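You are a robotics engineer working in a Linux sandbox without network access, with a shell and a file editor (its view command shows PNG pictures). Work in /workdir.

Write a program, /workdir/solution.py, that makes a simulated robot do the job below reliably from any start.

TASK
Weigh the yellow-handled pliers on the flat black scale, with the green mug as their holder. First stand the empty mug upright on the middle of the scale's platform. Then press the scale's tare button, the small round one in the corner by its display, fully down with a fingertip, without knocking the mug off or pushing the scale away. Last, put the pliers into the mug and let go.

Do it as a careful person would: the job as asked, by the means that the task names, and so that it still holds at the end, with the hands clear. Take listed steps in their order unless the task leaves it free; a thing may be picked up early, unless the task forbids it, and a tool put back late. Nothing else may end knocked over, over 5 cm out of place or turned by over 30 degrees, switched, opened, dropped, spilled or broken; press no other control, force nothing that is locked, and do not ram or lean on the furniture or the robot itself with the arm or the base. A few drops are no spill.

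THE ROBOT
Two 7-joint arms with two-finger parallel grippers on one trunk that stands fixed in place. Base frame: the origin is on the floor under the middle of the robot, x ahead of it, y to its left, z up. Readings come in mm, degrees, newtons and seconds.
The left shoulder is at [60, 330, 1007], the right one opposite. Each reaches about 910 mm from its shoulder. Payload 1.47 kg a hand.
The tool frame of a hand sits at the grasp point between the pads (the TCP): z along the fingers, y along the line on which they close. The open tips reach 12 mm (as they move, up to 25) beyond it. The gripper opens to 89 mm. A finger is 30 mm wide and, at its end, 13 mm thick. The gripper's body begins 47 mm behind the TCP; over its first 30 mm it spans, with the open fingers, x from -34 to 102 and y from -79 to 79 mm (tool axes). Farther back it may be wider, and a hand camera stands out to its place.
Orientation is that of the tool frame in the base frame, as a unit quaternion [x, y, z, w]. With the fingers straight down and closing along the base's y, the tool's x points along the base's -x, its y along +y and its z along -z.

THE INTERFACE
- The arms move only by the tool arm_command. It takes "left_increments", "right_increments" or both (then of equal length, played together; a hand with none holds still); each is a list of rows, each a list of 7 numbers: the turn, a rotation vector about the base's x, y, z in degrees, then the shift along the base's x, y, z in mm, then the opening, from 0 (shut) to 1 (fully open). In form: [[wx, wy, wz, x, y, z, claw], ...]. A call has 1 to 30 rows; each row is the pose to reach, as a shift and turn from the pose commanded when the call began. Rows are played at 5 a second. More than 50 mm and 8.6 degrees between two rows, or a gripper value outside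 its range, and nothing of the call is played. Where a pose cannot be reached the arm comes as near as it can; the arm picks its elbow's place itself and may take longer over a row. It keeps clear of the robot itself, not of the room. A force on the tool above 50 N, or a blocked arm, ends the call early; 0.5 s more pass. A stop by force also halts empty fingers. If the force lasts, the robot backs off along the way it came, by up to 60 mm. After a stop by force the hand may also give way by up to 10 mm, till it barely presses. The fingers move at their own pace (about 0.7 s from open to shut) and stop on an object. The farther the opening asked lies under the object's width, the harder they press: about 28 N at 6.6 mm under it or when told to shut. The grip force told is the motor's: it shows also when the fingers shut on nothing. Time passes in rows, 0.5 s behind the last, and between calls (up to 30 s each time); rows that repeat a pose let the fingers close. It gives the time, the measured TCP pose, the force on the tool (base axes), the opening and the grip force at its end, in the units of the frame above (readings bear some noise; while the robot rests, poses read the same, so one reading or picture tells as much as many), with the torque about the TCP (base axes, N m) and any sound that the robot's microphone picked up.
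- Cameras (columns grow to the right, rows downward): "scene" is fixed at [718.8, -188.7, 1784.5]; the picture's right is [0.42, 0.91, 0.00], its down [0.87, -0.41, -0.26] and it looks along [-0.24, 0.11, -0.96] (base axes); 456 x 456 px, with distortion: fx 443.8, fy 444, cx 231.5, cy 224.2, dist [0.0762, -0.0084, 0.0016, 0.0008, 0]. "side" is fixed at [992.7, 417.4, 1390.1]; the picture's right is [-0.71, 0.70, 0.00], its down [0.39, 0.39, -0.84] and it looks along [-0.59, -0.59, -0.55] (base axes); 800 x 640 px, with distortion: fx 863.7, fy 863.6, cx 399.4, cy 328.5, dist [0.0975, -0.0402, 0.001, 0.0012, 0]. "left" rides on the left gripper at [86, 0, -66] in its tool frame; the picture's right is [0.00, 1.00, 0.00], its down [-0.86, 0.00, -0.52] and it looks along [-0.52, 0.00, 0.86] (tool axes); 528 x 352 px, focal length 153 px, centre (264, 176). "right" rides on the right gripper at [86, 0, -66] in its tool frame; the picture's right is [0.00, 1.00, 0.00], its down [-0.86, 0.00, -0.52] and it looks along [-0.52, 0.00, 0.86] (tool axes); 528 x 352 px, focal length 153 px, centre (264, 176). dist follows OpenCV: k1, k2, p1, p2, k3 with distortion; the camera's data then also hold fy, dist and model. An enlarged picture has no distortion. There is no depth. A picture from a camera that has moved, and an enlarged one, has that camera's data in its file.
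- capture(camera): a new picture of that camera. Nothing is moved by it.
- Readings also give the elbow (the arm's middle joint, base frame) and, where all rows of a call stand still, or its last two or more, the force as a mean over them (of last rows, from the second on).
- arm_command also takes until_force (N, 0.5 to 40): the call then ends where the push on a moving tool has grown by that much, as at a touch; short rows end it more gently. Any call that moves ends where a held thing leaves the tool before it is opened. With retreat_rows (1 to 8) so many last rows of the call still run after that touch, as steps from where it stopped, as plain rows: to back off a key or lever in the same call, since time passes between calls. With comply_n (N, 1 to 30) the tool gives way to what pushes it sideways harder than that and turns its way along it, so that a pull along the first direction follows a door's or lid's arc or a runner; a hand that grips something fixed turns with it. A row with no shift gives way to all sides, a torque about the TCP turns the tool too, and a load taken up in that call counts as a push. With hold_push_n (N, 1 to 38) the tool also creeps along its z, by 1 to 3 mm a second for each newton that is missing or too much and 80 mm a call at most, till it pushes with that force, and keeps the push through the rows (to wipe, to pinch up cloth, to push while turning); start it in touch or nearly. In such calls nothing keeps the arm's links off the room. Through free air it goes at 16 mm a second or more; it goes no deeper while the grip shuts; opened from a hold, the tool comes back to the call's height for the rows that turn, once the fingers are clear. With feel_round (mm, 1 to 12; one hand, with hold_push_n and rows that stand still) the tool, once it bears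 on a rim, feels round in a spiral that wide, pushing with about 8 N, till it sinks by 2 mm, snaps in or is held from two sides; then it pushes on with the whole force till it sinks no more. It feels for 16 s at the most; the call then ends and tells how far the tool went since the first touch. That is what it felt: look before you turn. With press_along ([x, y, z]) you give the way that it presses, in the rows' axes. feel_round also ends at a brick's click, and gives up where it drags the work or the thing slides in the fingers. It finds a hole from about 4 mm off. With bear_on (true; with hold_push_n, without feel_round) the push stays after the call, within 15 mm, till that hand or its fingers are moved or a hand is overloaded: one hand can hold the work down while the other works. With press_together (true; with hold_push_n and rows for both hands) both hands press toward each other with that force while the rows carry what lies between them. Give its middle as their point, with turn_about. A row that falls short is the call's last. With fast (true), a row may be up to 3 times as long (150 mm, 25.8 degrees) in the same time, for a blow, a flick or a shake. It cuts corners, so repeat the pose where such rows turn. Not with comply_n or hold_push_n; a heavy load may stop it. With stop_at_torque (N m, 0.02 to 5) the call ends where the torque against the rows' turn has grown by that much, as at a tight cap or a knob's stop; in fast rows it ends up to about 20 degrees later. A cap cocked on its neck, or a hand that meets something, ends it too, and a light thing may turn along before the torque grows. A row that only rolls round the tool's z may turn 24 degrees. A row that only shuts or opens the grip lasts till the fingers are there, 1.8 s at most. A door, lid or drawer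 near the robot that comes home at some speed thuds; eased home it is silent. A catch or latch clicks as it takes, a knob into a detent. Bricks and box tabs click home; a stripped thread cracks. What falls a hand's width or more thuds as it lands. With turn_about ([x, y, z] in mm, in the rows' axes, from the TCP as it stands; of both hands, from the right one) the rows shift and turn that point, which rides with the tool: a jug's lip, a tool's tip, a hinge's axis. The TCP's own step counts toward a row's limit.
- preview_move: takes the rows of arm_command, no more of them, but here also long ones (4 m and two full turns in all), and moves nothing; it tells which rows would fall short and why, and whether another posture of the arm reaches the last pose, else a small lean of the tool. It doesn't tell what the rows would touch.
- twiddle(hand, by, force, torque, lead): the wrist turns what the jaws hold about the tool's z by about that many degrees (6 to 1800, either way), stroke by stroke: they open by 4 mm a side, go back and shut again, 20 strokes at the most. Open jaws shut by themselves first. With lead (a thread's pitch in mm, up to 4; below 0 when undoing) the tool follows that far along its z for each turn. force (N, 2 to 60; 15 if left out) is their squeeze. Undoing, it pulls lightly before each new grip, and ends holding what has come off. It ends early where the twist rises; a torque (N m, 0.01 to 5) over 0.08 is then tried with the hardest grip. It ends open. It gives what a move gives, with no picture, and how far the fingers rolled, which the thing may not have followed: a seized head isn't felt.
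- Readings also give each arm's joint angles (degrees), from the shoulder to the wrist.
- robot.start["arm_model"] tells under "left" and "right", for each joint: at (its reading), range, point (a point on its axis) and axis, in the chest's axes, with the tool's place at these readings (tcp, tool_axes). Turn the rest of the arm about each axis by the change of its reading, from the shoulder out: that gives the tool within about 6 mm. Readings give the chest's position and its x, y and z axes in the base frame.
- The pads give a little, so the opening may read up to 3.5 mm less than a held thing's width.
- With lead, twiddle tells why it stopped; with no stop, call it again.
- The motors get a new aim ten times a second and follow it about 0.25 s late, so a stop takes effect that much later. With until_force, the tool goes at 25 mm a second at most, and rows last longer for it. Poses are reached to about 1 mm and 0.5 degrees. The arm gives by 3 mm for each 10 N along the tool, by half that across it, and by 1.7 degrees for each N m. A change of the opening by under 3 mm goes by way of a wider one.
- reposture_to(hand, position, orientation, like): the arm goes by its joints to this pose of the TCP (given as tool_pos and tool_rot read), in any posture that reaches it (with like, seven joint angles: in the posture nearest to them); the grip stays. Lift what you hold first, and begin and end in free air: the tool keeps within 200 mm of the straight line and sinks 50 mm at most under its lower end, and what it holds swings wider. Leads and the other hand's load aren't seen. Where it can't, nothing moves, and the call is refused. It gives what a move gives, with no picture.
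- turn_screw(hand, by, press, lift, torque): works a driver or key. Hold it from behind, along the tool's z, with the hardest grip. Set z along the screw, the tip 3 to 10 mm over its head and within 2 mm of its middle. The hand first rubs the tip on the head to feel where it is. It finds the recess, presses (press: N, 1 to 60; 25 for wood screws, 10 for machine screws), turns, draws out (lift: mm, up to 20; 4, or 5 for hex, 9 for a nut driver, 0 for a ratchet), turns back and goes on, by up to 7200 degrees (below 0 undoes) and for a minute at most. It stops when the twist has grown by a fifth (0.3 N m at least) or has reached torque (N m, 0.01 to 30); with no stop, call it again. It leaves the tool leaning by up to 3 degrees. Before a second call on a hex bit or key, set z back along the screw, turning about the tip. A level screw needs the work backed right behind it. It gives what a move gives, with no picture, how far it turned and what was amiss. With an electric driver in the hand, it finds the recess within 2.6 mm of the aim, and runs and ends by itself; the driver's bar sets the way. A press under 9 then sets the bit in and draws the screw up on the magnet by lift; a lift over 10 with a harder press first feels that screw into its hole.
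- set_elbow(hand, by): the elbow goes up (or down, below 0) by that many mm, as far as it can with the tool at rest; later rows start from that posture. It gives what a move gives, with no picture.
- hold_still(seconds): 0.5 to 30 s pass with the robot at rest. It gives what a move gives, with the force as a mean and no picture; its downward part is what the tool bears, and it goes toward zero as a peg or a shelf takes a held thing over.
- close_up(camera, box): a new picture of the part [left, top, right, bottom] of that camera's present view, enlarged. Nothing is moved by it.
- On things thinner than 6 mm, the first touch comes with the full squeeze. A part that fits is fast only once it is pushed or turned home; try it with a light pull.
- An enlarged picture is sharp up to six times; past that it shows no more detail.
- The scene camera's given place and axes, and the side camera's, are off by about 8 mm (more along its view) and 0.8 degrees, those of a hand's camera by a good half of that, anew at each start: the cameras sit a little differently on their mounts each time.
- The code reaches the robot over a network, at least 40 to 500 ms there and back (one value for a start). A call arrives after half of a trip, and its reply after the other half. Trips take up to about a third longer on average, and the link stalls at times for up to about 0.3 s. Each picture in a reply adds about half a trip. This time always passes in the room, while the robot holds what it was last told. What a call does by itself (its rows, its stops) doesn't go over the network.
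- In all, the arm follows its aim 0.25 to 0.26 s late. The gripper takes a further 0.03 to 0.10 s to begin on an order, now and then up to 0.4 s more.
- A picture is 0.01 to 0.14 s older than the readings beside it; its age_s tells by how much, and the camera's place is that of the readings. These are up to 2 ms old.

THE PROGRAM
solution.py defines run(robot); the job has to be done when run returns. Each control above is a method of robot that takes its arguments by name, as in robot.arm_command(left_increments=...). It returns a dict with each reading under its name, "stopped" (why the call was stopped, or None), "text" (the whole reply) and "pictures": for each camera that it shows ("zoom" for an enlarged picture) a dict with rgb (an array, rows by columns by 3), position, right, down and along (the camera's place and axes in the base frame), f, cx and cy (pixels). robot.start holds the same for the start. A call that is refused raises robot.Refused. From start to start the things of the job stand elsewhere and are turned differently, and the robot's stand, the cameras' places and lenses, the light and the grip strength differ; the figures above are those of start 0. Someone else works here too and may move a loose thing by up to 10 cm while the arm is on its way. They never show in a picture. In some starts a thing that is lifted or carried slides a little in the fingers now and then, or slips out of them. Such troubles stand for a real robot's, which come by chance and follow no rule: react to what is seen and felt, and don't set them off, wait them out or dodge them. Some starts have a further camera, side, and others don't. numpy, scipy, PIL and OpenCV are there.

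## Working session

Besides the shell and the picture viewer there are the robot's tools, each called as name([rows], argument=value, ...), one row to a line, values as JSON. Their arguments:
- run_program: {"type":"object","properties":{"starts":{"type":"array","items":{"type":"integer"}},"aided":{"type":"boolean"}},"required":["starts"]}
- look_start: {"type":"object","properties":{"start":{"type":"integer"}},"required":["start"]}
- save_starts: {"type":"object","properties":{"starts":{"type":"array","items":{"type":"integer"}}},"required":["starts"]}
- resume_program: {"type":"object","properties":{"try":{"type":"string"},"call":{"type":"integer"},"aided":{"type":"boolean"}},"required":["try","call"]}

Start 0 reads:
time: 0.0
left_tool_pos: [371.3, 123.6, 1114.9]
left_tool_rot: [0.0, 1.0, 0.0, 0.0]
left_ft_force: [0.1, -0.8, 0.1]
left_moment: [0.04, -0.01, 0.0]
left_finger_gap: 88.8
left_finger_force: 0.1
left_joint angles: [55.6, -20.6, -17.4, 112.2, -6.1, 87.6, -140.5]
left_elbow: [38.4, 385.4, 1297.6]
right_tool_pos: [355.9, -163.4, 1128.7]
right_tool_rot: [0.0, 1.0, 0.0, 0.0]
right_ft_force: [0.2, 1.3, 0.3]
right_moment: [-0.01, 0.0, -0.05]
right_finger_gap: 88.9
right_finger_force: 0.1
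right_joint angles: [68.7, -29.9, -27.5, 114.3, -13.3, 92.7, -136.2]
right_elbow: [44.3, -436.9, 1285.0]
chest position: [0.2, 0.0, 1006.9]
chest axes: [[1.0, -0.0002, 0.0], [0.0002, 1.0, 0.0], [0.0, 0.0, 1.0]]
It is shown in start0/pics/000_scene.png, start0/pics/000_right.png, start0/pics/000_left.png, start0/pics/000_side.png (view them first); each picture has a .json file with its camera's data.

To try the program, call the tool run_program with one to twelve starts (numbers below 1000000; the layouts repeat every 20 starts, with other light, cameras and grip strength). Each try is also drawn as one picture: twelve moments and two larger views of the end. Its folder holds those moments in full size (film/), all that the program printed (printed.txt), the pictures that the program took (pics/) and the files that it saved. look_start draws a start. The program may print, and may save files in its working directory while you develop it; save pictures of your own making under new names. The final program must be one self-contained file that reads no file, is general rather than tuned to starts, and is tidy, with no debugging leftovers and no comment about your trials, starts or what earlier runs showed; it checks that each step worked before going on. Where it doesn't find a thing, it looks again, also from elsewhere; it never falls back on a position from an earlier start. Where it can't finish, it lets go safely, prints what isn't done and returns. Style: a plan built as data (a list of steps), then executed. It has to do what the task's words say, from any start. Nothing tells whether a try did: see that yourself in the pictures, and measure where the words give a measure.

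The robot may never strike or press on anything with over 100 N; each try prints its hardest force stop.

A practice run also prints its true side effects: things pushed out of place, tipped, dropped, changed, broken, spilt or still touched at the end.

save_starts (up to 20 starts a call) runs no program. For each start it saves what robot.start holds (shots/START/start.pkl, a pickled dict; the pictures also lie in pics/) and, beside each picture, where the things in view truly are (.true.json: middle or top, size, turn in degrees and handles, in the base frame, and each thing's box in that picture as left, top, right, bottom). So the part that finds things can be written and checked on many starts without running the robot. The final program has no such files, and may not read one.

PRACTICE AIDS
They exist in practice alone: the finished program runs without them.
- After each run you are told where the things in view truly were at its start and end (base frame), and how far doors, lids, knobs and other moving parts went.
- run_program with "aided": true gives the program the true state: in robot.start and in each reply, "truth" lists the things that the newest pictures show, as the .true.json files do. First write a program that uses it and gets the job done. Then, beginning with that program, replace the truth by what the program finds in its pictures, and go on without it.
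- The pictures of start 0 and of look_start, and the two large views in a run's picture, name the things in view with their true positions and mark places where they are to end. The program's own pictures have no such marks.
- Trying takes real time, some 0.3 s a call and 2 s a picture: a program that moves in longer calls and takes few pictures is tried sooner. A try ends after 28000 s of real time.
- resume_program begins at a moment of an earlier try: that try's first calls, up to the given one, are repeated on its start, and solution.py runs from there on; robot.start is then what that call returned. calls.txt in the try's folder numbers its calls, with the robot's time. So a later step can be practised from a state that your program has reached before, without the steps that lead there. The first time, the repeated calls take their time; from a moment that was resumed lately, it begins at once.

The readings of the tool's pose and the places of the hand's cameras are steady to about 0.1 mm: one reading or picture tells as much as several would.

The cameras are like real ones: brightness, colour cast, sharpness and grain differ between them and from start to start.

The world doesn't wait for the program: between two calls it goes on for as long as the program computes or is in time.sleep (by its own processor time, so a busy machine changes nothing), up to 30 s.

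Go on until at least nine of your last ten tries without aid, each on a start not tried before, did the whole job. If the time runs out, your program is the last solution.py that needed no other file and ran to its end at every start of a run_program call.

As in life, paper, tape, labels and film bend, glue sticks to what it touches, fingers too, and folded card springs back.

```bash
cd /workdir; ls -laR . | head -60; cat start0/pics/*.json; nproc; free -g; python3 -c "import cv2, scipy, numpy; print(cv2.__version__, scipy.__version__, numpy.__version__)"; pip list 2>/dev/null
```

```text
.:
total 16
drwxr-xr-x  4 agent agent 4096 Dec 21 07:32 .
drwxr-xr-x 22 root  root  4096 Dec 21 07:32 ..
drwxr-xr-x  2 agent agent 4096 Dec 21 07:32 pics
drwxr-xr-x  3 agent agent 4096 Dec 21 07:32 start0

./pics:
total 8
drwxr-xr-x 2 agent agent 4096 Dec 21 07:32 .
drwxr-xr-x 4 agent agent 4096 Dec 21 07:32 ..

./start0:
total 12
drwxr-xr-x 3 agent agent 4096 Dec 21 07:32 .
drwxr-xr-x 4 agent agent 4096 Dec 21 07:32 ..
drwxr-xr-x 2 agent agent 4096 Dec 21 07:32 pics

./start0/pics:
total 1552
drwxr-xr-x 2 agent agent   4096 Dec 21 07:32 .
drwxr-xr-x 3 agent agent   4096 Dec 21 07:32 ..
-rw-r--r-- 1 agent agent    192 Jan  1  1970 000_left.json
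-rw-r--r-- 1 agent agent 260830 Jan  1  1970 000_left.png
-rw-r--r-- 1 agent agent    195 Jan  1  1970 000_right.json
-rw-r--r-- 1 agent agent 286933 Jan  1  1970 000_right.png
-rw-r--r-- 1 agent agent    272 Jan  1  1970 000_scene.json
-rw-r--r-- 1 agent agent 335743 Jan  1  1970 000_scene.png
-rw-r--r-- 1 agent agent    272 Jan  1  1970 000_side.json
-rw-r--r-- 1 agent agent 672054 Jan  1  1970 000_side.png
{"position": [284.1, 124.4, 1180.1], "right": [-0.0002, 1.0, 0.0008], "down": [0.8565, -0.0003, 0.516], "along": [0.516, 0.0007, -0.8565], "f": 152.6, "cx": 264.0, "cy": 176.0, "age_s": 0.039}{"position": [268.7, -162.4, 1194.2], "right": [-0.0002, 1.0, 0.0008], "down": [0.8565, -0.0003, 0.5161], "along": [0.5161, 0.0008, -0.8565], "f": 152.6, "cx": 264.0, "cy": 176.0, "age_s": 0.031}{"position": [718.8, -188.7, 1784.5], "right": [0.422, 0.9066, 0.0], "down": [0.8744, -0.407, -0.2641], "along": [-0.2395, 0.1115, -0.9645], "f": 443.8, "cx": 231.5, "cy": 224.2, "fy": 444.0, "dist": [0.0762, -0.0084, 0.0016, 0.0008, 0], "model": "radial", "age_s": 0.029}{"position": [992.7, 417.4, 1390.1], "right": [-0.7106, 0.7036, 0.0], "down": [0.3852, 0.389, -0.8368], "along": [-0.5888, -0.5947, -0.5474], "f": 863.7, "cx": 399.4, "cy": 328.5, "fy": 863.6, "dist": [0.0975, -0.0402, 0.001, 0.0012, 0], "model": "radial", "age_s": 0.043}2
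               total        used        free      shared  buff/cache   available
Mem:               3           0           3           0           0           3
Swap:              0           0           0
4.12.0 1.16.1 2.3.5
```

View /workdir/start0/pics/000_scene.png

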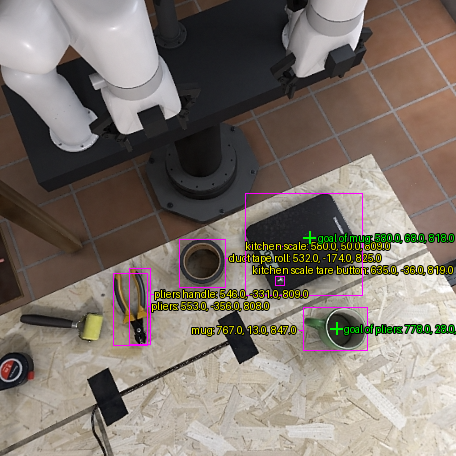

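View /workdir/start0/pics/000_side.png

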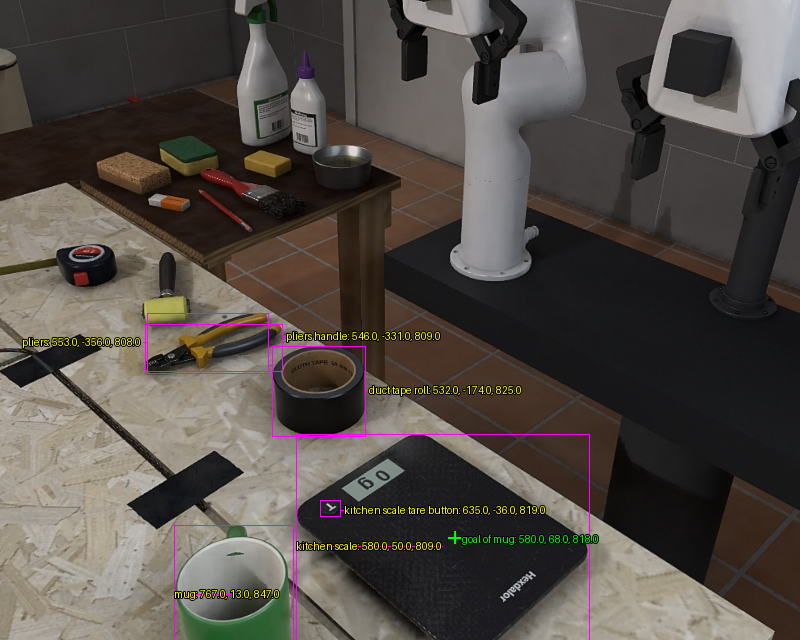

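View /workdir/start0/pics/000_left.png

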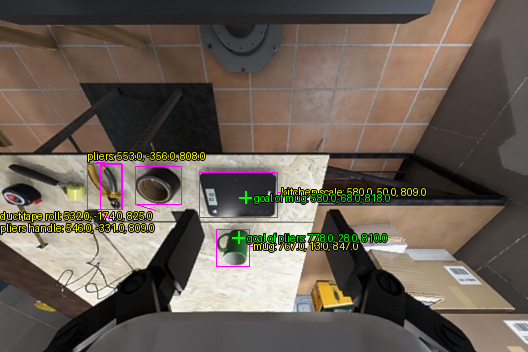

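View /workdir/start0/pics/000_right.png

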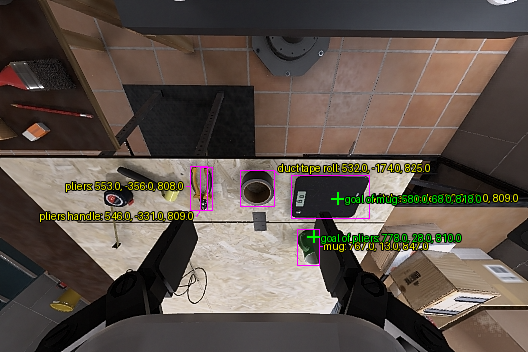

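save_starts(starts=[0,1,2,3,4,5,6,7,8,9,10,11,12,13,14,15,16,17,18,19])

```text
shots/0: start.pkl, pics/000_scene.true.json, pics/000_right.true.json, pics/000_left.true.json, pics/000_side.true.json
shots/1: start.pkl, pics/000_scene.true.json, pics/000_right.true.json, pics/000_left.true.json, pics/000_side.true.json
shots/2: start.pkl, pics/000_scene.true.json, pics/000_right.true.json, pics/000_left.true.json, pics/000_side.true.json
shots/3: start.pkl, pics/000_scene.true.json, pics/000_right.true.json, pics/000_left.true.json, pics/000_side.true.json
shots/4: start.pkl, pics/000_scene.true.json, pics/000_right.true.json, pics/000_left.true.json, pics/000_side.true.json
shots/5: start.pkl, pics/000_scene.true.json, pics/000_right.true.json, pics/000_left.true.json, pics/000_side.true.json
shots/6: start.pkl, pics/000_scene.true.json, pics/000_right.true.json, pics/000_left.true.json, pics/000_side.true.json
shots/7: start.pkl, pics/000_scene.true.json, pics/000_right.true.json, pics/000_left.true.json, pics/000_side.true.json
shots/8: start.pkl, pics/000_scene.true.json, pics/000_right.true.json, pics/000_left.true.json, pics/000_side.true.json
shots/9: start.pkl, pics/000_scene.true.json, pics/000_right.true.json, pics/000_left.true.json, pics/000_side.true.json
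shots/10: start.pkl, pics/000_scene.true.json, pics/000_right.true.json, pics/000_left.true.json, pics/000_side.true.json
shots/11: start.pkl, pics/000_scene.true.json, pics/000_right.true.json, pics/000_left.true.json, pics/000_side.true.json
shots/12: start.pkl, pics/000_scene.true.json, pics/000_right.true.json, pics/000_left.true.json, pics/000_side.true.json
shots/13: start.pkl, pics/000_scene.true.json, pics/000_right.true.json, pics/000_left.true.json, pics/000_side.true.json
shots/14: start.pkl, pics/000_scene.true.json, pics/000_right.true.json, pics/000_left.true.json, pics/000_side.true.json
shots/15: start.pkl, pics/000_scene.true.json, pics/000_right.true.json, pics/000_left.true.json, pics/000_side.true.json
shots/16: start.pkl, pics/000_scene.true.json, pics/000_right.true.json, pics/000_left.true.json, pics/000_side.true.json
shots/17: start.pkl, pics/000_scene.true.json, pics/000_right.true.json, pics/000_left.true.json, pics/000_side.true.json
shots/18: start.pkl, pics/000_scene.true.json, pics/000_right.true.json, pics/000_left.true.json, pics/000_side.true.json
shots/19: start.pkl, pics/000_scene.true.json, pics/000_right.true.json, pics/000_left.true.json, pics/000_side.true.json
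```

```bash
cd /workdir; ls shots/0 shots/0/pics; cat shots/0/pics/000_scene.true.json; echo; python3 -c "
import pickle, numpy as np
d=pickle.load(open('shots/0/start.pkl','rb'))
for k,v in d.items():
    if k=='pictures':
        for c,p in v.items():
            print(c,{a:(b.shape if hasattr(b,'shape') and b.ndim>1 else b) for a,b in p.items()})
    else: print(k,repr(v))
"
```

```text
shots/0:
pics
start.pkl

shots/0/pics:
000_left.json
000_left.png
000_left.true.json
000_right.json
000_right.png
000_right.true.json
000_scene.json
000_scene.png
000_scene.true.json
000_side.json
000_side.png
000_side.true.json
{"time_s": 0.0, "things": [{"name": "mug", "centre": [767.0, 13.0, 847.0], "size": [116.0, 78.0, 95.0], "yaw": -127.0, "tilt": 0, "foot_top_z": [800.0, 895.0], "handles": [[735.0, -30.0, 855.0]], "box": [303, 307, 367, 350]}, {"name": "kitchen scale pan", "top": [580.0, 68.0, 818.0], "size": [146.0, 140.0], "yaw": 0.0}, {"name": "kitchen scale tare button", "centre": [635.0, -36.0, 819.0], "handles": [[635.0, -36.0, 821.0]], "moves": "slides", "axis": [0.0, 0.0, -1.0], "now": -0.0, "shut_open": [0.0, 2.0], "box": [275, 276, 284, 285]}, {"name": "pliers", "centre": [553.0, -356.0, 808.0], "size": [163.0, 40.0, 17.0], "yaw": 172.0, "tilt": 0, "foot_top_z": [800.0, 817.0], "box": [113, 273, 147, 345]}, {"name": "duct tape roll", "centre": [532.0, -174.0, 825.0], "size": [97.0, 97.0, 50.0], "yaw": -52.0, "tilt": 0, "foot_top_z": [800.0, 850.0], "box": [179, 239, 225, 287]}, {"name": "kitchen scale", "centre": [580.0, 50.0, 809.0], "size": [170.0, 220.0, 18.0], "yaw": 0.0, "tilt": 0, "foot_top_z": [800.0, 818.0], "box": [245, 193, 362, 295]}, {"name": "pliers handle", "centre": [546.0, -331.0, 809.0], "handles": [[519.0, -320.0, 809.0]], "moves": "turns", "axis":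 [0.0, 0.0, -1.0], "pivot": [605.0, -354.0, 809.0], "now": 0.0, "shut_open": [0.0, 28.0], "box": [129, 268, 150, 344]}]}
stopped None
text 'time: 0.0\nleft_tool_pos: [371.3, 123.6, 1114.9]\nleft_tool_rot: [0.0, 1.0, 0.0, 0.0]\nleft_ft_force: [0.1, -0.8, 0.1]\nleft_moment: [0.04, -0.01, 0.0]\nleft_finger_gap: 88.8\nleft_finger_force: 0.1\nleft_joint angles: [55.6, -20.6, -17.4, 112.2, -6.1, 87.6, -140.5]\nleft_elbow: [38.4, 385.4, 1297.6]\nright_tool_pos: [355.9, -163.4, 1128.7]\nright_tool_rot: [0.0, 1.0, 0.0, 0.0]\nright_ft_force: [0.2, 1.3, 0.3]\nright_moment: [-0.01, 0.0, -0.05]\nright_finger_gap: 88.9\nright_finger_force: 0.1\nright_joint angles: [68.7, -29.9, -27.5, 114.3, -13.3, 92.7, -136.2]\nright_elbow: [44.3, -436.9, 1285.0]\nchest position: [0.2, 0.0, 1006.9]\nchest axes: [[1.0, -0.0002, 0.0], [0.0002, 1.0, 0.0], [0.0, 0.0, 1.0]]'
time 0.0
left_tool_pos [371.3, 123.6, 1114.9]
left_tool_rot [0.0, 1.0, 0.0, 0.0]
left_ft_force [0.1, -0.8, 0.1]
left_moment [0.04, -0.01, 0.0]
left_finger_gap 88.8
left_finger_force 0.1
left_joint angles [55.6, -20.6, -17.4, 112.2, -6.1, 87.6, -140.5]
left_elbow [38.4, 385.4, 1297.6]
right_tool_pos [355.9, -163.4, 1128.7]
right_tool_rot [0.0, 1.0, 0.0, 0.0]
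right_ft_force [0.2, 1.3, 0.3]
right_moment [-0.01, 0.0, -0.05]
right_finger_gap 88.9
right_finger_force 0.1
right_joint angles [68.7, -29.9, -27.5, 114.3, -13.3, 92.7, -136.2]
right_elbow [44.3, -436.9, 1285.0]
chest position [0.2, 0.0, 1006.9]
chest axes [[1.0, -0.0002, 0.0], [0.0002, 1.0, 0.0], [0.0, 0.0, 1.0]]
scene {'position': array([ 718.8, -188.7, 1784.5]), 'right': array([0.422 , 0.9066, 0.    ]), 'down': array([ 0.8744, -0.407 , -0.2641]), 'along': array([-0.2395,  0.1115, -0.9645]), 'f': 443.8, 'cx': 231.5, 'cy': 224.2, 'fy': 444.0, 'dist': array([ 0.0762, -0.0084,  0.0016,  0.0008,  0.    ]), 'model': 'radial', 'age_s': 0.029, 'rgb': (456, 456, 3)}
right {'position': array([ 268.7, -162.4, 1194.2]), 'right': array([-2.e-04,  1.e+00,  8.e-04]), 'down': array([ 8.565e-01, -3.000e-04,  5.161e-01]), 'along': array([ 5.161e-01,  8.000e-04, -8.565e-01]), 'f': 152.6, 'cx': 264.0, 'cy': 176.0, 'age_s': 0.031, 'rgb': (352, 528, 3)}
left {'position': array([ 284.1,  124.4, 1180.1]), 'right': array([-2.e-04,  1.e+00,  8.e-04]), 'down': array([ 8.565e-01, -3.000e-04,  5.160e-01]), 'along': array([ 5.160e-01,  7.000e-04, -8.565e-01]), 'f': 152.6, 'cx': 264.0, 'cy': 176.0, 'age_s': 0.039, 'rgb': (352, 528, 3)}
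side {'position': array([ 992.7,  417.4, 1390.1]), 'right': array([-0.7106,  0.7036,  0.    ]), 'down': array([ 0.3852,  0.389 , -0.8368]), 'along': array([-0.5888, -0.5947, -0.5474]), 'f': 863.7, 'cx': 399.4, 'cy': 328.5, 'fy': 863.6, 'dist': array([ 0.0975, -0.0402,  0.001 ,  0.0012,  0.    ]), 'model': 'radial', 'age_s': 0.043, 'rgb': (640, 800, 3)}
arm_model {'left': {'at': [55.57, -20.65, -17.4, 112.18, -6.05, 87.61, -140.53], 'range': [[-175.0, 175.0], [-116.0, 118.0], [-175.0, 175.0], [-3.0, 181.0], [-175.0, 175.0], [-95.0, 178.0], [-175.0, 175.0]], 'point': [[60.0, 330.0, 0.0], [60.0, 330.0, 0.0], [1.6, 415.2, 274.2], [41.0, 385.4, 291.8], [312.9, 172.1, 354.6], [312.9, 172.1, 354.6], [371.5, 123.8, 257.6]], 'axis': [[0.0, 0.0, -1.0], [0.8248, 0.5654, 0.0], [0.1994, -0.2908, -0.9358], [0.6288, 0.7703, -0.1054], [-0.7712, 0.6352, 0.0417], [0.6358, 0.7719, -0.0001], [0.0, 0.0001, 1.0]], 'slides': [False, False, False, False, False, False, False], 'tcp': [371.5, 123.8, 107.8], 'tool_axes': [[-1.0, 0.0002, 0.0], [0.0002, 1.0, -0.0001], [0.0, -0.0001, -1.0]]}, 'right': {'at': [68.72, -29.9, -27.5, 114.29, -13.31, 92.66, -136.19], 'range': [[-175.0, 175.0], [-116.0, 118.0], [-175.0, 175.0], [-3.0, 181.0], [-175.0, 175.0], [-95.0, 178.0], [-175.0, 175.0]], 'point': [[60.0, -330.0, 0.0], [60.0, -330.0, 0.0], [7.0, -466.1, 254.0], [44.2, -437.3, 277.2], [301.0, -215.8, 368.5], [301.0, -215.8, 368.5], [355.8, -163.2, 271.5]], 'axis': [[0.0, 0.0, 1.0], [-0.9318, 0.3629, 0.0], [-0.1809, -0.4645, 0.8669], [-0.6812, 0.6949, 0.2302], [0.721, 0.6914, 0.0465], [-0.6922, 0.7218, 0.0002], [0.0, 0.0002, -1.0]], 'slides': [False, False, False, False, False, False, False], 'tcp': [355.8, -163.1, 121.7], 'tool_axes': [[-1.0, 0.0001, 0.0], [0.0001, 1.0, 0.0002], [0.0, 0.0002, -1.0]]}}
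```

```bash
cd /workdir; mkdir -p dev; cat > dev/summary.py <<'E'
import pickle, json, numpy as np, cv2, sys, glob
for s in range(20):
    d=pickle.load(open(f'shots/{s}/start.pkl','rb'))
    T={}
    for f in glob.glob(f'shots/{s}/pics/*.true.json'):
        for t in json.load(open(f))['things']: T[t['name']]=t
    print('==',s,list(d['pictures']),d['left_tool_pos'],d['right_tool_pos'],d['left_tool_rot'],d['chest position'], d['pictures']['scene']['position'], d['pictures']['scene']['f'],d['pictures']['scene']['rgb'].shape, d['pictures']['left']['f'])
    for n in sorted(T):
        t=T[n]
        print('   ',n,{k:v for k,v in t.items() if k not in('name','box','tilt','moves','axis')})
E
python3 dev/summary.py
```

```text
== 0 ['scene', 'right', 'left', 'side'] [371.3, 123.6, 1114.9] [355.9, -163.4, 1128.7] [0.0, 1.0, 0.0, 0.0] [0.2, 0.0, 1006.9] [ 718.8 -188.7 1784.5] 443.8 (456, 456, 3) 152.6
    duct tape roll {'centre': [532.0, -174.0, 825.0], 'size': [97.0, 97.0, 50.0], 'yaw': -52.0, 'foot_top_z': [800.0, 850.0]}
    kitchen scale {'centre': [580.0, 50.0, 809.0], 'size': [170.0, 220.0, 18.0], 'yaw': 0.0, 'foot_top_z': [800.0, 818.0]}
    kitchen scale pan {'top': [580.0, 68.0, 818.0], 'size': [146.0, 140.0], 'yaw': 0.0}
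    kitchen scale tare button {'centre': [635.0, -36.0, 819.0], 'handles': [[635.0, -36.0, 821.0]], 'now': -0.0, 'shut_open': [0.0, 2.0]}
    mug {'centre': [767.0, 13.0, 847.0], 'size': [116.0, 78.0, 95.0], 'yaw': -127.0, 'foot_top_z': [800.0, 895.0], 'handles': [[735.0, -30.0, 855.0]]}
    pliers {'centre': [553.0, -356.0, 808.0], 'size': [163.0, 40.0, 17.0], 'yaw': 172.0, 'foot_top_z': [800.0, 817.0]}
    pliers handle {'centre': [546.0, -331.0, 809.0], 'handles': [[519.0, -320.0, 809.0]], 'pivot': [605.0, -354.0, 809.0], 'now': 0.0, 'shut_open': [0.0, 28.0]}
== 1 ['scene', 'right', 'left', 'side'] [364.5, 143.0, 1211.3] [366.7, -137.2, 1193.6] [0.0, 1.0, 0.0, 0.0] [-0.2, 0.0, 1006.9] [ 719.6 -203.  1798.1] 447.5 (456, 456, 3) 152.6
    duct tape roll {'centre': [532.0, -124.0, 825.0], 'size': [97.0, 97.0, 50.0], 'yaw': -52.0, 'foot_top_z': [800.0, 850.0]}
    kitchen scale pan {'top': [580.0, 118.0, 818.0], 'size': [146.0, 140.0], 'yaw': 0.0}
    kitchen scale tare button {'centre': [635.0, 14.0, 819.0], 'handles': [[635.0, 14.0, 821.0]], 'now': -0.0, 'shut_open': [0.0, 2.0]}
    mug {'centre': [769.0, 66.0, 847.0], 'size': [116.0, 78.0, 95.0], 'yaw': 42.0, 'foot_top_z': [800.0, 895.0], 'handles': [[809.0, 101.0, 855.0]]}
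    pliers {'centre': [598.0, -275.0, 808.0], 'size': [163.0, 40.0, 17.0], 'yaw': 29.0, 'foot_top_z': [800.0, 817.0]}
== 2 ['scene', 'right', 'left', 'side'] [352.2, 171.3, 1181.5] [369.6, -129.3, 1173.3] [0.0, 1.0, 0.0, 0.0] [0.0, 0.0, 1007.0] [ 861.9 -199.1 1778.1] 450.0 (456, 456, 3) 152.6
    duct tape roll {'centre': [532.0, -124.0, 825.0], 'size': [97.0, 97.0, 50.0], 'yaw': -52.0, 'foot_top_z': [800.0, 850.0]}
    kitchen scale {'centre': [580.0, 100.0, 809.0], 'size': [170.0, 220.0, 18.0], 'yaw': 0.0, 'foot_top_z': [800.0, 818.0]}
    kitchen scale pan {'top': [580.0, 118.0, 818.0], 'size': [146.0, 140.0], 'yaw': 0.0}
    kitchen scale tare button {'centre': [635.0, 14.0, 819.0], 'handles': [[635.0, 14.0, 821.0]], 'now': -0.0, 'shut_open': [0.0, 2.0]}
    mug {'centre': [853.0, 26.0, 847.0], 'size': [116.0, 78.0, 95.0], 'yaw': 88.0, 'foot_top_z': [800.0, 895.0], 'handles': [[854.0, 79.0, 855.0]]}
    pliers {'centre': [594.0, -247.0, 808.0], 'size': [163.0, 40.0, 17.0], 'yaw': 8.0, 'foot_top_z': [800.0, 817.0]}
== 3 ['scene', 'right', 'left', 'side'] [365.8, 139.9, 1196.5] [351.9, -171.6, 1164.0] [0.0, 1.0, 0.0, 0.0] [-0.0, -0.1, 1006.8] [ 774.7 -172.9 1755.1] 484.9 (456, 456, 3) 152.6
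    duct tape roll {'centre': [532.0, -124.0, 825.0], 'size': [97.0, 97.0, 50.0], 'yaw': -52.0, 'foot_top_z': [800.0, 850.0]}
    kitchen scale {'centre': [580.0, 100.0, 809.0], 'size': [170.0, 220.0, 18.0], 'yaw': 0.0, 'foot_top_z': [800.0, 818.0]}
    kitchen scale pan {'top': [580.0, 118.0, 818.0], 'size': [146.0, 140.0], 'yaw': 0.0}
    kitchen scale tare button {'centre': [635.0, 14.0, 819.0], 'handles': [[635.0, 14.0, 821.0]], 'now': -0.0, 'shut_open': [0.0, 2.0]}
    mug {'centre': [752.0, 16.0, 847.0], 'size': [116.0, 78.0, 95.0], 'yaw': 1.0, 'foot_top_z': [800.0, 895.0], 'handles': [[806.0, 17.0, 855.0]]}
    pliers {'centre': [557.0, -267.0, 808.0], 'size': [163.0, 40.0, 17.0], 'yaw': 146.0, 'foot_top_z': [800.0, 817.0]}
    pliers handle {'centre': [562.0, -242.0, 809.0], 'handles': [[542.0, -220.0, 809.0]], 'pivot': [604.0, -289.0, 809.0], 'now': 0.0, 'shut_open': [0.0, 28.0]}
== 4 ['scene', 'right', 'left', 'side'] [367.1, 136.3, 1142.6] [357.7, -159.3, 1176.5] [0.0, 1.0, 0.0, 0.0] [0.0, 0.0, 1007.2] [ 398.5 -154.5 1769.8] 565.8 (456, 456, 3) 152.6
    duct tape roll {'centre': [532.0, -74.0, 825.0], 'size': [97.0, 97.0, 50.0], 'yaw': -52.0, 'foot_top_z': [800.0, 850.0]}
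    kitchen scale {'centre': [580.0, 150.0, 809.0], 'size': [170.0, 220.0, 18.0], 'yaw': 0.0, 'foot_top_z': [800.0, 818.0]}
    kitchen scale pan {'top': [580.0, 168.0, 818.0], 'size': [146.0, 140.0], 'yaw': 0.0}
    kitchen scale tare button {'centre': [635.0, 64.0, 819.0], 'handles': [[635.0, 64.0, 821.0]], 'now': -0.0, 'shut_open': [0.0, 2.0]}
    mug {'centre': [773.0, 78.0, 847.0], 'size': [116.0, 78.0, 95.0], 'yaw': -41.0, 'foot_top_z': [800.0, 895.0], 'handles': [[813.0, 43.0, 855.0]]}
    pliers {'centre': [580.0, -223.0, 808.0], 'size': [163.0, 40.0, 17.0], 'yaw': -121.0, 'foot_top_z': [800.0, 817.0]}
    pliers handle {'centre': [554.0, -220.0, 809.0], 'handles': [[533.0, -241.0, 809.0]], 'pivot': [598.0, -175.0, 809.0], 'now': 0.0, 'shut_open': [0.0, 28.0]}
    roller wheel {'centre': [558.0, -339.0, 816.0], 'pivot': [558.0, -339.0, 816.0], 'now': -0.2, 'shut_open': [0.0, 360.0]}
== 5 ['scene', 'right', 'left', 'side'] [361.0, 151.7, 1116.9] [332.8, -206.0, 1157.7] [0.0, 1.0, 0.0, 0.0] [0.0, -0.0, 1007.1] [ 793.9   28.4 1751. ] 471.0 (456, 456, 3) 152.6
    duct tape roll {'centre': [532.0, -174.0, 825.0], 'size': [97.0, 97.0, 50.0], 'yaw': -52.0, 'foot_top_z': [800.0, 850.0]}
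    kitchen scale {'centre': [580.0, 50.0, 809.0], 'size': [170.0, 220.0, 18.0], 'yaw': 0.0, 'foot_top_z': [800.0, 818.0]}
    kitchen scale pan {'top': [580.0, 68.0, 818.0], 'size': [146.0, 140.0], 'yaw': 0.0}
    kitchen scale tare button {'centre': [635.0, -36.0, 819.0], 'handles': [[635.0, -36.0, 821.0]], 'now': -0.0, 'shut_open': [0.0, 2.0]}
    mug {'centre': [775.0, 5.0, 847.0], 'size': [116.0, 78.0, 95.0], 'yaw': 82.0, 'foot_top_z': [800.0, 895.0], 'handles': [[782.0, 58.0, 855.0]]}
    pliers {'centre': [579.0, -295.0, 808.0], 'size': [163.0, 40.0, 17.0], 'yaw': 2.0, 'foot_top_z': [800.0, 817.0]}
    pliers handle {'centre': [590.0, -319.0, 809.0], 'handles': [[619.0, -325.0, 809.0]], 'pivot': [528.0, -306.0, 809.0], 'now': 0.0, 'shut_open': [0.0, 28.0]}
== 6 ['scene', 'right', 'left', 'side'] [363.4, 145.7, 1182.2] [353.8, -168.0, 1184.5] [0.0, 1.0, 0.0, 0.0] [-0.1, -0.1, 1006.9] [ 906.1   17.3 1791.3] 428.2 (456, 456, 3) 152.6
    duct tape roll {'centre': [532.0, -74.0, 825.0], 'size': [97.0, 97.0, 50.0], 'yaw': -52.0, 'foot_top_z': [800.0, 850.0]}
    kitchen scale {'centre': [580.0, 150.0, 809.0], 'size': [170.0, 220.0, 18.0], 'yaw': 0.0, 'foot_top_z': [800.0, 818.0]}
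    kitchen scale pan {'top': [580.0, 168.0, 818.0], 'size': [146.0, 140.0], 'yaw': 0.0}
    kitchen scale tare button {'centre': [635.0, 64.0, 819.0], 'handles': [[635.0, 64.0, 821.0]], 'now': -0.0, 'shut_open': [0.0, 2.0]}
    mug {'centre': [882.0, 44.0, 847.0], 'size': [116.0, 78.0, 95.0], 'yaw': 69.0, 'foot_top_z': [800.0, 895.0], 'handles': [[901.0, 94.0, 855.0]]}
    pliers {'centre': [530.0, -240.0, 808.0], 'size': [163.0, 40.0, 17.0], 'yaw': -37.0, 'foot_top_z': [800.0, 817.0]}
    pliers handle {'centre': [524.0, -265.0, 809.0], 'handles': [[543.0, -288.0, 809.0]], 'pivot': [484.0, -216.0, 809.0], 'now': 0.0, 'shut_open': [0.0, 28.0]}
== 7 ['scene', 'right', 'left', 'side'] [359.5, 154.8, 1136.7] [369.1, -130.5, 1211.7] [0.0, 1.0, 0.0, 0.0] [0.1, -0.2, 1007.0] [ 909.3   12.9 1799.6] 418.3 (456, 456, 3) 152.6
    duct tape roll {'centre': [532.0, -74.0, 825.0], 'size': [97.0, 97.0, 50.0], 'yaw': -52.0, 'foot_top_z': [800.0, 850.0]}
    kitchen scale {'centre': [580.0, 150.0, 809.0], 'size': [170.0, 220.0, 18.0], 'yaw': 0.0, 'foot_top_z': [800.0, 818.0]}
    kitchen scale pan {'top': [580.0, 168.0, 818.0], 'size': [146.0, 140.0], 'yaw': 0.0}
    kitchen scale tare button {'centre': [635.0, 64.0, 819.0], 'handles': [[635.0, 64.0, 821.0]], 'now': -0.0, 'shut_open': [0.0, 2.0]}
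    mug {'centre': [886.0, 52.0, 847.0], 'size': [116.0, 78.0, 95.0], 'yaw': -32.0, 'foot_top_z': [800.0, 895.0], 'handles': [[932.0, 23.0, 855.0]]}
    pliers {'centre': [582.0, -275.0, 808.0], 'size': [163.0, 40.0, 17.0], 'yaw': 5.0, 'foot_top_z': [800.0, 817.0]}
== 8 ['scene', 'right', 'left', 'side'] [358.5, 157.9, 1166.6] [355.6, -163.8, 1113.9] [0.0, 1.0, 0.0, 0.0] [-0.1, -0.1, 1007.2] [ 714.6 -157.5 1817.2] 479.5 (456, 456, 3) 152.6
    duct tape roll {'centre': [532.0, -124.0, 825.0], 'size': [97.0, 97.0, 50.0], 'yaw': -52.0, 'foot_top_z': [800.0, 850.0]}
    kitchen scale {'centre': [580.0, 100.0, 809.0], 'size': [170.0, 220.0, 18.0], 'yaw': 0.0, 'foot_top_z': [800.0, 818.0]}
    kitchen scale pan {'top': [580.0, 118.0, 818.0], 'size': [146.0, 140.0], 'yaw': 0.0}
    kitchen scale tare button {'centre': [635.0, 14.0, 819.0], 'handles': [[635.0, 14.0, 821.0]], 'now': -0.0, 'shut_open': [0.0, 2.0]}
    mug {'centre': [799.0, 27.0, 847.0], 'size': [116.0, 78.0, 95.0], 'yaw': 139.0, 'foot_top_z': [800.0, 895.0], 'handles': [[759.0, 62.0, 855.0]]}
    pliers {'centre': [580.0, -273.0, 808.0], 'size': [163.0, 40.0, 17.0], 'yaw': -121.0, 'foot_top_z': [800.0, 817.0]}
    pliers handle {'centre': [554.0, -270.0, 809.0], 'handles': [[533.0, -291.0, 809.0]], 'pivot': [598.0, -225.0, 809.0], 'now': 0.0, 'shut_open': [0.0, 28.0]}
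    roller wheel {'centre': [558.0, -389.0, 816.0], 'pivot': [558.0, -389.0, 816.0], 'now': -0.2, 'shut_open': [0.0, 360.0]}
== 9 ['scene', 'right', 'left', 'side'] [365.6, 140.1, 1178.4] [374.6, -114.2, 1120.0] [0.0, 1.0, 0.0, 0.0] [-0.0, -0.0, 1007.2] [ 756.9  109.4 1816.9] 391.3 (456, 456, 3) 152.6
    duct tape roll {'centre': [532.0, -74.0, 825.0], 'size': [97.0, 97.0, 50.0], 'yaw': -52.0, 'foot_top_z': [800.0, 850.0]}
    kitchen scale {'centre': [580.0, 150.0, 809.0], 'size': [170.0, 220.0, 18.0], 'yaw': 0.0, 'foot_top_z': [800.0, 818.0]}
    kitchen scale pan {'top': [580.0, 168.0, 818.0], 'size': [146.0, 140.0], 'yaw': 0.0}
    kitchen scale tare button {'centre': [635.0, 64.0, 819.0], 'handles': [[635.0, 64.0, 821.0]], 'now': -0.0, 'shut_open': [0.0, 2.0]}
    mug {'centre': [847.0, 86.0, 847.0], 'size': [116.0, 78.0, 95.0], 'yaw': -159.0, 'foot_top_z': [800.0, 895.0], 'handles': [[797.0, 67.0, 855.0]]}
    pliers {'centre': [570.0, -260.0, 808.0], 'size': [163.0, 40.0, 17.0], 'yaw': 0.0, 'foot_top_z': [800.0, 817.0]}
    pliers handle {'centre': [581.0, -284.0, 809.0], 'handles': [[609.0, -291.0, 809.0]], 'pivot': [519.0, -269.0, 809.0], 'now': 0.0, 'shut_open': [0.0, 28.0]}
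    roller wheel {'centre': [559.0, -338.0, 816.0], 'pivot': [559.0, -338.0, 816.0], 'now': -0.2, 'shut_open': [0.0, 360.0]}
== 10 ['scene', 'right', 'left', 'side'] [367.2, 136.6, 1156.8] [363.8, -144.7, 1177.8] [0.0, 1.0, 0.0, 0.0] [-0.3, -0.1, 1007.0] [ 436.2 -164.8 1786.9] 486.5 (456, 456, 3) 152.6
    duct tape roll {'centre': [532.0, -124.0, 825.0], 'size': [97.0, 97.0, 50.0], 'yaw': -52.0, 'foot_top_z': [800.0, 850.0]}
    kitchen scale {'centre': [580.0, 100.0, 809.0], 'size': [170.0, 220.0, 18.0], 'yaw': 0.0, 'foot_top_z': [800.0, 818.0]}
    kitchen scale pan {'top': [580.0, 118.0, 818.0], 'size': [146.0, 140.0], 'yaw': 0.0}
    kitchen scale tare button {'centre': [635.0, 14.0, 819.0], 'handles': [[635.0, 14.0, 821.0]], 'now': -0.0, 'shut_open': [0.0, 2.0]}
    mug {'centre': [754.0, -14.0, 847.0], 'size': [116.0, 78.0, 95.0], 'yaw': -83.0, 'foot_top_z': [800.0, 895.0], 'handles': [[760.0, -67.0, 855.0]]}
    pliers {'centre': [519.0, -270.0, 808.0], 'size': [163.0, 40.0, 17.0], 'yaw': 173.0, 'foot_top_z': [800.0, 817.0]}
    pliers handle {'centre': [512.0, -245.0, 809.0], 'handles': [[484.0, -234.0, 809.0]], 'pivot': [571.0, -267.0, 809.0], 'now': 0.0, 'shut_open': [0.0, 28.0]}
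== 11 ['scene', 'right', 'left', 'side'] [372.4, 121.1, 1170.0] [373.6, -117.4, 1130.1] [0.0, 1.0, 0.0, 0.0] [-0.0, -0.0, 1007.0] [ 596.1   -3.6 1803.3] 540.3 (456, 456, 3) 152.6
    duct tape roll {'centre': [532.0, -124.0, 825.0], 'size': [97.0, 97.0, 50.0], 'yaw': -52.0, 'foot_top_z': [800.0, 850.0]}
    kitchen scale {'centre': [580.0, 100.0, 809.0], 'size': [170.0, 220.0, 18.0], 'yaw': 0.0, 'foot_top_z': [800.0, 818.0]}
    kitchen scale pan {'top': [580.0, 118.0, 818.0], 'size': [146.0, 140.0], 'yaw': 0.0}
    kitchen scale tare button {'centre': [635.0, 14.0, 819.0], 'handles': [[635.0, 14.0, 821.0]], 'now': -0.0, 'shut_open': [0.0, 2.0]}
    mug {'centre': [771.0, 74.0, 847.0], 'size': [116.0, 78.0, 95.0], 'yaw': 15.0, 'foot_top_z': [800.0, 895.0], 'handles': [[823.0, 87.0, 855.0]]}
    pliers {'centre': [662.0, -266.0, 808.0], 'size': [163.0, 40.0, 17.0], 'yaw': -87.0, 'foot_top_z': [800.0, 817.0]}
    pliers handle {'centre': [638.0, -277.0, 809.0], 'handles': [[633.0, -306.0, 809.0]], 'pivot': [650.0, -215.0, 809.0], 'now': 0.0, 'shut_open': [0.0, 28.0]}
== 12 ['scene', 'right', 'left', 'side'] [417.3, 200.3, 1134.8] [345.4, -184.4, 1168.3] [0.0, 1.0, 0.0, 0.0] [-0.1, -0.1, 1007.1] [ 686.3  -49.  1805.1] 367.3 (456, 456, 3) 152.6
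    duct tape roll {'centre': [532.0, -124.0, 825.0], 'size': [97.0, 97.0, 50.0], 'yaw': -52.0, 'foot_top_z': [800.0, 850.0]}
    kitchen scale {'centre': [580.0, 100.0, 809.0], 'size': [170.0, 220.0, 18.0], 'yaw': 0.0, 'foot_top_z': [800.0, 818.0]}
    kitchen scale pan {'top': [580.0, 118.0, 818.0], 'size': [146.0, 140.0], 'yaw': 0.0}
    kitchen scale tare button {'centre': [635.0, 14.0, 819.0], 'handles': [[635.0, 14.0, 821.0]], 'now': -0.0, 'shut_open': [0.0, 2.0]}
    mug {'centre': [857.0, 35.0, 847.0], 'size': [116.0, 78.0, 95.0], 'yaw': 132.0, 'foot_top_z': [800.0, 895.0], 'handles': [[821.0, 75.0, 855.0]]}
    pliers {'centre': [581.0, -253.0, 808.0], 'size': [163.0, 40.0, 17.0], 'yaw': 10.0, 'foot_top_z': [800.0, 817.0]}
    pliers handle {'centre': [595.0, -275.0, 809.0], 'handles': [[624.0, -277.0, 809.0]], 'pivot': [532.0, -270.0, 809.0], 'now': 0.0, 'shut_open': [0.0, 28.0]}
== 13 ['scene', 'right', 'left', 'side'] [378.7, 503.4, 1189.9] [389.2, 43.4, 1135.1] [0.0, 1.0, 0.0, 0.0] [0.1, -0.1, 1006.9] [ 383.5  291.9 1823.8] 408.9 (456, 456, 3) 152.6
    duct tape roll {'centre': [499.0, 254.0, 825.0], 'size': [97.0, 97.0, 50.0], 'yaw': -7.0, 'foot_top_z': [800.0, 850.0]}
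    kitchen scale {'centre': [375.0, 446.0, 809.0], 'size': [170.0, 220.0, 18.0], 'yaw': 45.0, 'foot_top_z': [800.0, 818.0]}
    kitchen scale pan {'top': [362.0, 458.0, 818.0], 'size': [146.0, 140.0], 'yaw': 45.0}
    kitchen scale tare button {'centre': [474.0, 424.0, 819.0], 'handles': [[474.0, 424.0, 821.0]], 'now': -0.0, 'shut_open': [0.0, 2.0]}
    mug {'centre': [620.0, 600.0, 847.0], 'size': [116.0, 78.0, 95.0], 'yaw': -76.0, 'foot_top_z': [800.0, 895.0], 'handles': [[632.0, 548.0, 855.0]]}
    pliers {'centre': [596.0, 158.0, 808.0], 'size': [163.0, 40.0, 17.0], 'yaw': -151.0, 'foot_top_z': [800.0, 817.0]}
    pliers handle {'centre': [576.0, 174.0, 809.0], 'handles': [[547.0, 166.0, 809.0]], 'pivot': [637.0, 190.0, 809.0], 'now': 0.0, 'shut_open': [0.0, 28.0]}
== 14 ['scene', 'right', 'left', 'side'] [383.1, 80.6, 1163.9] [346.9, -181.5, 1118.0] [0.0, 1.0, 0.0, 0.0] [-0.1, -0.1, 1006.9] [ 840.6  120.4 1759.3] 480.6 (456, 456, 3) 152.6
    duct tape roll {'centre': [532.0, -174.0, 825.0], 'size': [97.0, 97.0, 50.0], 'yaw': -52.0, 'foot_top_z': [800.0, 850.0]}
    kitchen scale {'centre': [580.0, 50.0, 809.0], 'size': [170.0, 220.0, 18.0], 'yaw': 0.0, 'foot_top_z': [800.0, 818.0]}
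    kitchen scale pan {'top': [580.0, 68.0, 818.0], 'size': [146.0, 140.0], 'yaw': 0.0}
    kitchen scale tare button {'centre': [635.0, -36.0, 819.0], 'handles': [[635.0, -36.0, 821.0]], 'now': -0.0, 'shut_open': [0.0, 2.0]}
    mug {'centre': [868.0, -53.0, 847.0], 'size': [116.0, 78.0, 95.0], 'yaw': -177.0, 'foot_top_z': [800.0, 895.0], 'handles': [[815.0, -56.0, 855.0]]}
    pliers {'centre': [581.0, -313.0, 808.0], 'size': [163.0, 40.0, 17.0], 'yaw': -165.0, 'foot_top_z': [800.0, 817.0]}
    pliers handle {'centre': [565.0, -293.0, 809.0], 'handles': [[535.0, -293.0, 809.0]], 'pivot': [628.0, -291.0, 809.0], 'now': 0.0, 'shut_open': [0.0, 28.0]}
    roller wheel {'centre': [558.0, -439.0, 816.0], 'pivot': [558.0, -439.0, 816.0], 'now': -0.2, 'shut_open': [0.0, 360.0]}
== 15 ['scene', 'right', 'left', 'side'] [356.9, 161.4, 1176.2] [360.2, -153.7, 1195.1] [0.0, 1.0, 0.0, 0.0] [-0.1, -0.0, 1007.0] [ 687.1 -254.1 1786.2] 412.2 (456, 456, 3) 152.6
    duct tape roll {'centre': [532.0, -124.0, 825.0], 'size': [97.0, 97.0, 50.0], 'yaw': -52.0, 'foot_top_z': [800.0, 850.0]}
    kitchen scale {'centre': [580.0, 100.0, 809.0], 'size': [170.0, 220.0, 18.0], 'yaw': 0.0, 'foot_top_z': [800.0, 818.0]}
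    kitchen scale pan {'top': [580.0, 118.0, 818.0], 'size': [146.0, 140.0], 'yaw': 0.0}
    kitchen scale tare button {'centre': [635.0, 14.0, 819.0], 'handles': [[635.0, 14.0, 821.0]], 'now': -0.0, 'shut_open': [0.0, 2.0]}
    mug {'centre': [780.0, 23.0, 847.0], 'size': [116.0, 78.0, 95.0], 'yaw': 157.0, 'foot_top_z': [800.0, 895.0], 'handles': [[730.0, 44.0, 855.0]]}
    pliers {'centre': [534.0, -293.0, 808.0], 'size': [163.0, 40.0, 17.0], 'yaw': -21.0, 'foot_top_z': [800.0, 817.0]}
== 16 ['scene', 'right', 'left', 'side'] [379.5, 96.1, 1199.5] [339.3, -195.8, 1211.6] [0.0, 1.0, 0.0, 0.0] [-0.1, 0.2, 1006.9] [ 756.9 -104.1 1810.6] 449.4 (456, 456, 3) 152.6
    duct tape roll {'centre': [532.0, -174.0, 825.0], 'size': [97.0, 97.0, 50.0], 'yaw': -52.0, 'foot_top_z': [800.0, 850.0]}
    kitchen scale {'centre': [580.0, 50.0, 809.0], 'size': [170.0, 220.0, 18.0], 'yaw': 0.0, 'foot_top_z': [800.0, 818.0]}
    kitchen scale pan {'top': [580.0, 68.0, 818.0], 'size': [146.0, 140.0], 'yaw': 0.0}
    kitchen scale tare button {'centre': [635.0, -36.0, 819.0], 'handles': [[635.0, -36.0, 821.0]], 'now': -0.0, 'shut_open': [0.0, 2.0]}
    mug {'centre': [841.0, -52.0, 847.0], 'size': [116.0, 78.0, 95.0], 'yaw': -85.0, 'foot_top_z': [800.0, 895.0], 'handles': [[846.0, -105.0, 855.0]]}
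    pliers {'centre': [615.0, -352.0, 808.0], 'size': [163.0, 40.0, 17.0], 'yaw': -14.0, 'foot_top_z': [800.0, 817.0]}
== 17 ['scene', 'right', 'left', 'side'] [375.9, 109.1, 1131.7] [339.9, -194.6, 1197.2] [0.0, 1.0, 0.0, 0.0] [0.0, -0.0, 1007.1] [ 822.   -50.5 1791.5] 424.9 (456, 456, 3) 152.6
    duct tape roll {'centre': [532.0, -124.0, 825.0], 'size': [97.0, 97.0, 50.0], 'yaw': -52.0, 'foot_top_z': [800.0, 850.0]}
    kitchen scale {'centre': [580.0, 100.0, 809.0], 'size': [170.0, 220.0, 18.0], 'yaw': 0.0, 'foot_top_z': [800.0, 818.0]}
    kitchen scale pan {'top': [580.0, 118.0, 818.0], 'size': [146.0, 140.0], 'yaw': 0.0}
    kitchen scale tare button {'centre': [635.0, 14.0, 819.0], 'handles': [[635.0, 14.0, 821.0]], 'now': -0.0, 'shut_open': [0.0, 2.0]}
    mug {'centre': [845.0, 26.0, 847.0], 'size': [116.0, 78.0, 95.0], 'yaw': 3.0, 'foot_top_z': [800.0, 895.0], 'handles': [[898.0, 29.0, 855.0]]}
    pliers {'centre': [563.0, -288.0, 808.0], 'size': [163.0, 40.0, 17.0], 'yaw': -141.0, 'foot_top_z': [800.0, 817.0]}
    pliers handle {'centre': [540.0, -276.0, 809.0], 'handles': [[514.0, -288.0, 809.0]], 'pivot': [598.0, -249.0, 809.0], 'now': 0.0, 'shut_open': [0.0, 28.0]}
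== 18 ['scene', 'right', 'left', 'side'] [355.2, 165.0, 1204.2] [341.7, -191.1, 1141.5] [0.0, 1.0, 0.0, 0.0] [0.1, -0.1, 1007.0] [ 617.4  134.5 1803.2] 444.7 (456, 456, 3) 152.6
    duct tape roll {'centre': [532.0, -124.0, 825.0], 'size': [97.0, 97.0, 50.0], 'yaw': -52.0, 'foot_top_z': [800.0, 850.0]}
    kitchen scale pan {'top': [580.0, 118.0, 818.0], 'size': [146.0, 140.0], 'yaw': 0.0}
    kitchen scale tare button {'centre': [635.0, 14.0, 819.0], 'handles': [[635.0, 14.0, 821.0]], 'now': -0.0, 'shut_open': [0.0, 2.0]}
    mug {'centre': [825.0, -9.0, 847.0], 'size': [116.0, 78.0, 95.0], 'yaw': 118.0, 'foot_top_z': [800.0, 895.0], 'handles': [[800.0, 38.0, 855.0]]}
    pliers {'centre': [563.0, -237.0, 808.0], 'size': [163.0, 40.0, 17.0], 'yaw': -175.0, 'foot_top_z': [800.0, 817.0]}
    pliers handle {'centre': [550.0, -214.0, 809.0], 'handles': [[521.0, -209.0, 809.0]], 'pivot': [613.0, -223.0, 809.0], 'now': 0.0, 'shut_open': [0.0, 28.0]}
    roller wheel {'centre': [558.0, -389.0, 816.0], 'pivot': [558.0, -389.0, 816.0], 'now': -0.2, 'shut_open': [0.0, 360.0]}
== 19 ['scene', 'right', 'left', 'side'] [359.0, 156.2, 1211.5] [363.1, -146.4, 1186.7] [0.0, 1.0, 0.0, 0.0] [-0.1, 0.1, 1006.9] [ 526.4 -172.2 1800.7] 375.0 (456, 456, 3) 152.6
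    duct tape roll {'centre': [532.0, -124.0, 825.0], 'size': [97.0, 97.0, 50.0], 'yaw': -52.0, 'foot_top_z': [800.0, 850.0]}
    kitchen scale pan {'top': [580.0, 118.0, 818.0], 'size': [146.0, 140.0], 'yaw': 0.0}
    kitchen scale tare button {'centre': [635.0, 14.0, 819.0], 'handles': [[635.0, 14.0, 821.0]], 'now': -0.0, 'shut_open': [0.0, 2.0]}
    mug {'centre': [752.0, -19.0, 847.0], 'size': [116.0, 78.0, 95.0], 'yaw': -163.0, 'foot_top_z': [800.0, 895.0], 'handles': [[701.0, -35.0, 855.0]]}
    pliers {'centre': [612.0, -249.0, 808.0], 'size': [163.0, 40.0, 17.0], 'yaw': 169.0, 'foot_top_z': [800.0, 817.0]}
```

```bash
cd /workdir; cat > dev/mont.py <<'E'
import pickle, numpy as np, cv2
ims=[]
for s in range(20):
    d=pickle.load(open(f'shots/{s}/start.pkl','rb'))
    im=d['pictures']['scene']['rgb'][:,:,::-1].copy()
    im=cv2.resize(im,(456,456))
    cv2.putText(im,str(s),(5,25),0,0.9,(0,255,255),2)
    ims.append(im)
for k in range(0,20,6):
    g=ims[k:k+6]
    while len(g)<6: g.append(np.zeros_like(ims[0]))
    cv2.imwrite(f'dev/m{k}.png',np.vstack([np.hstack(g[:3]),np.hstack(g[3:])]))
E
python3 dev/mont.py
```

```text
(no output)
```

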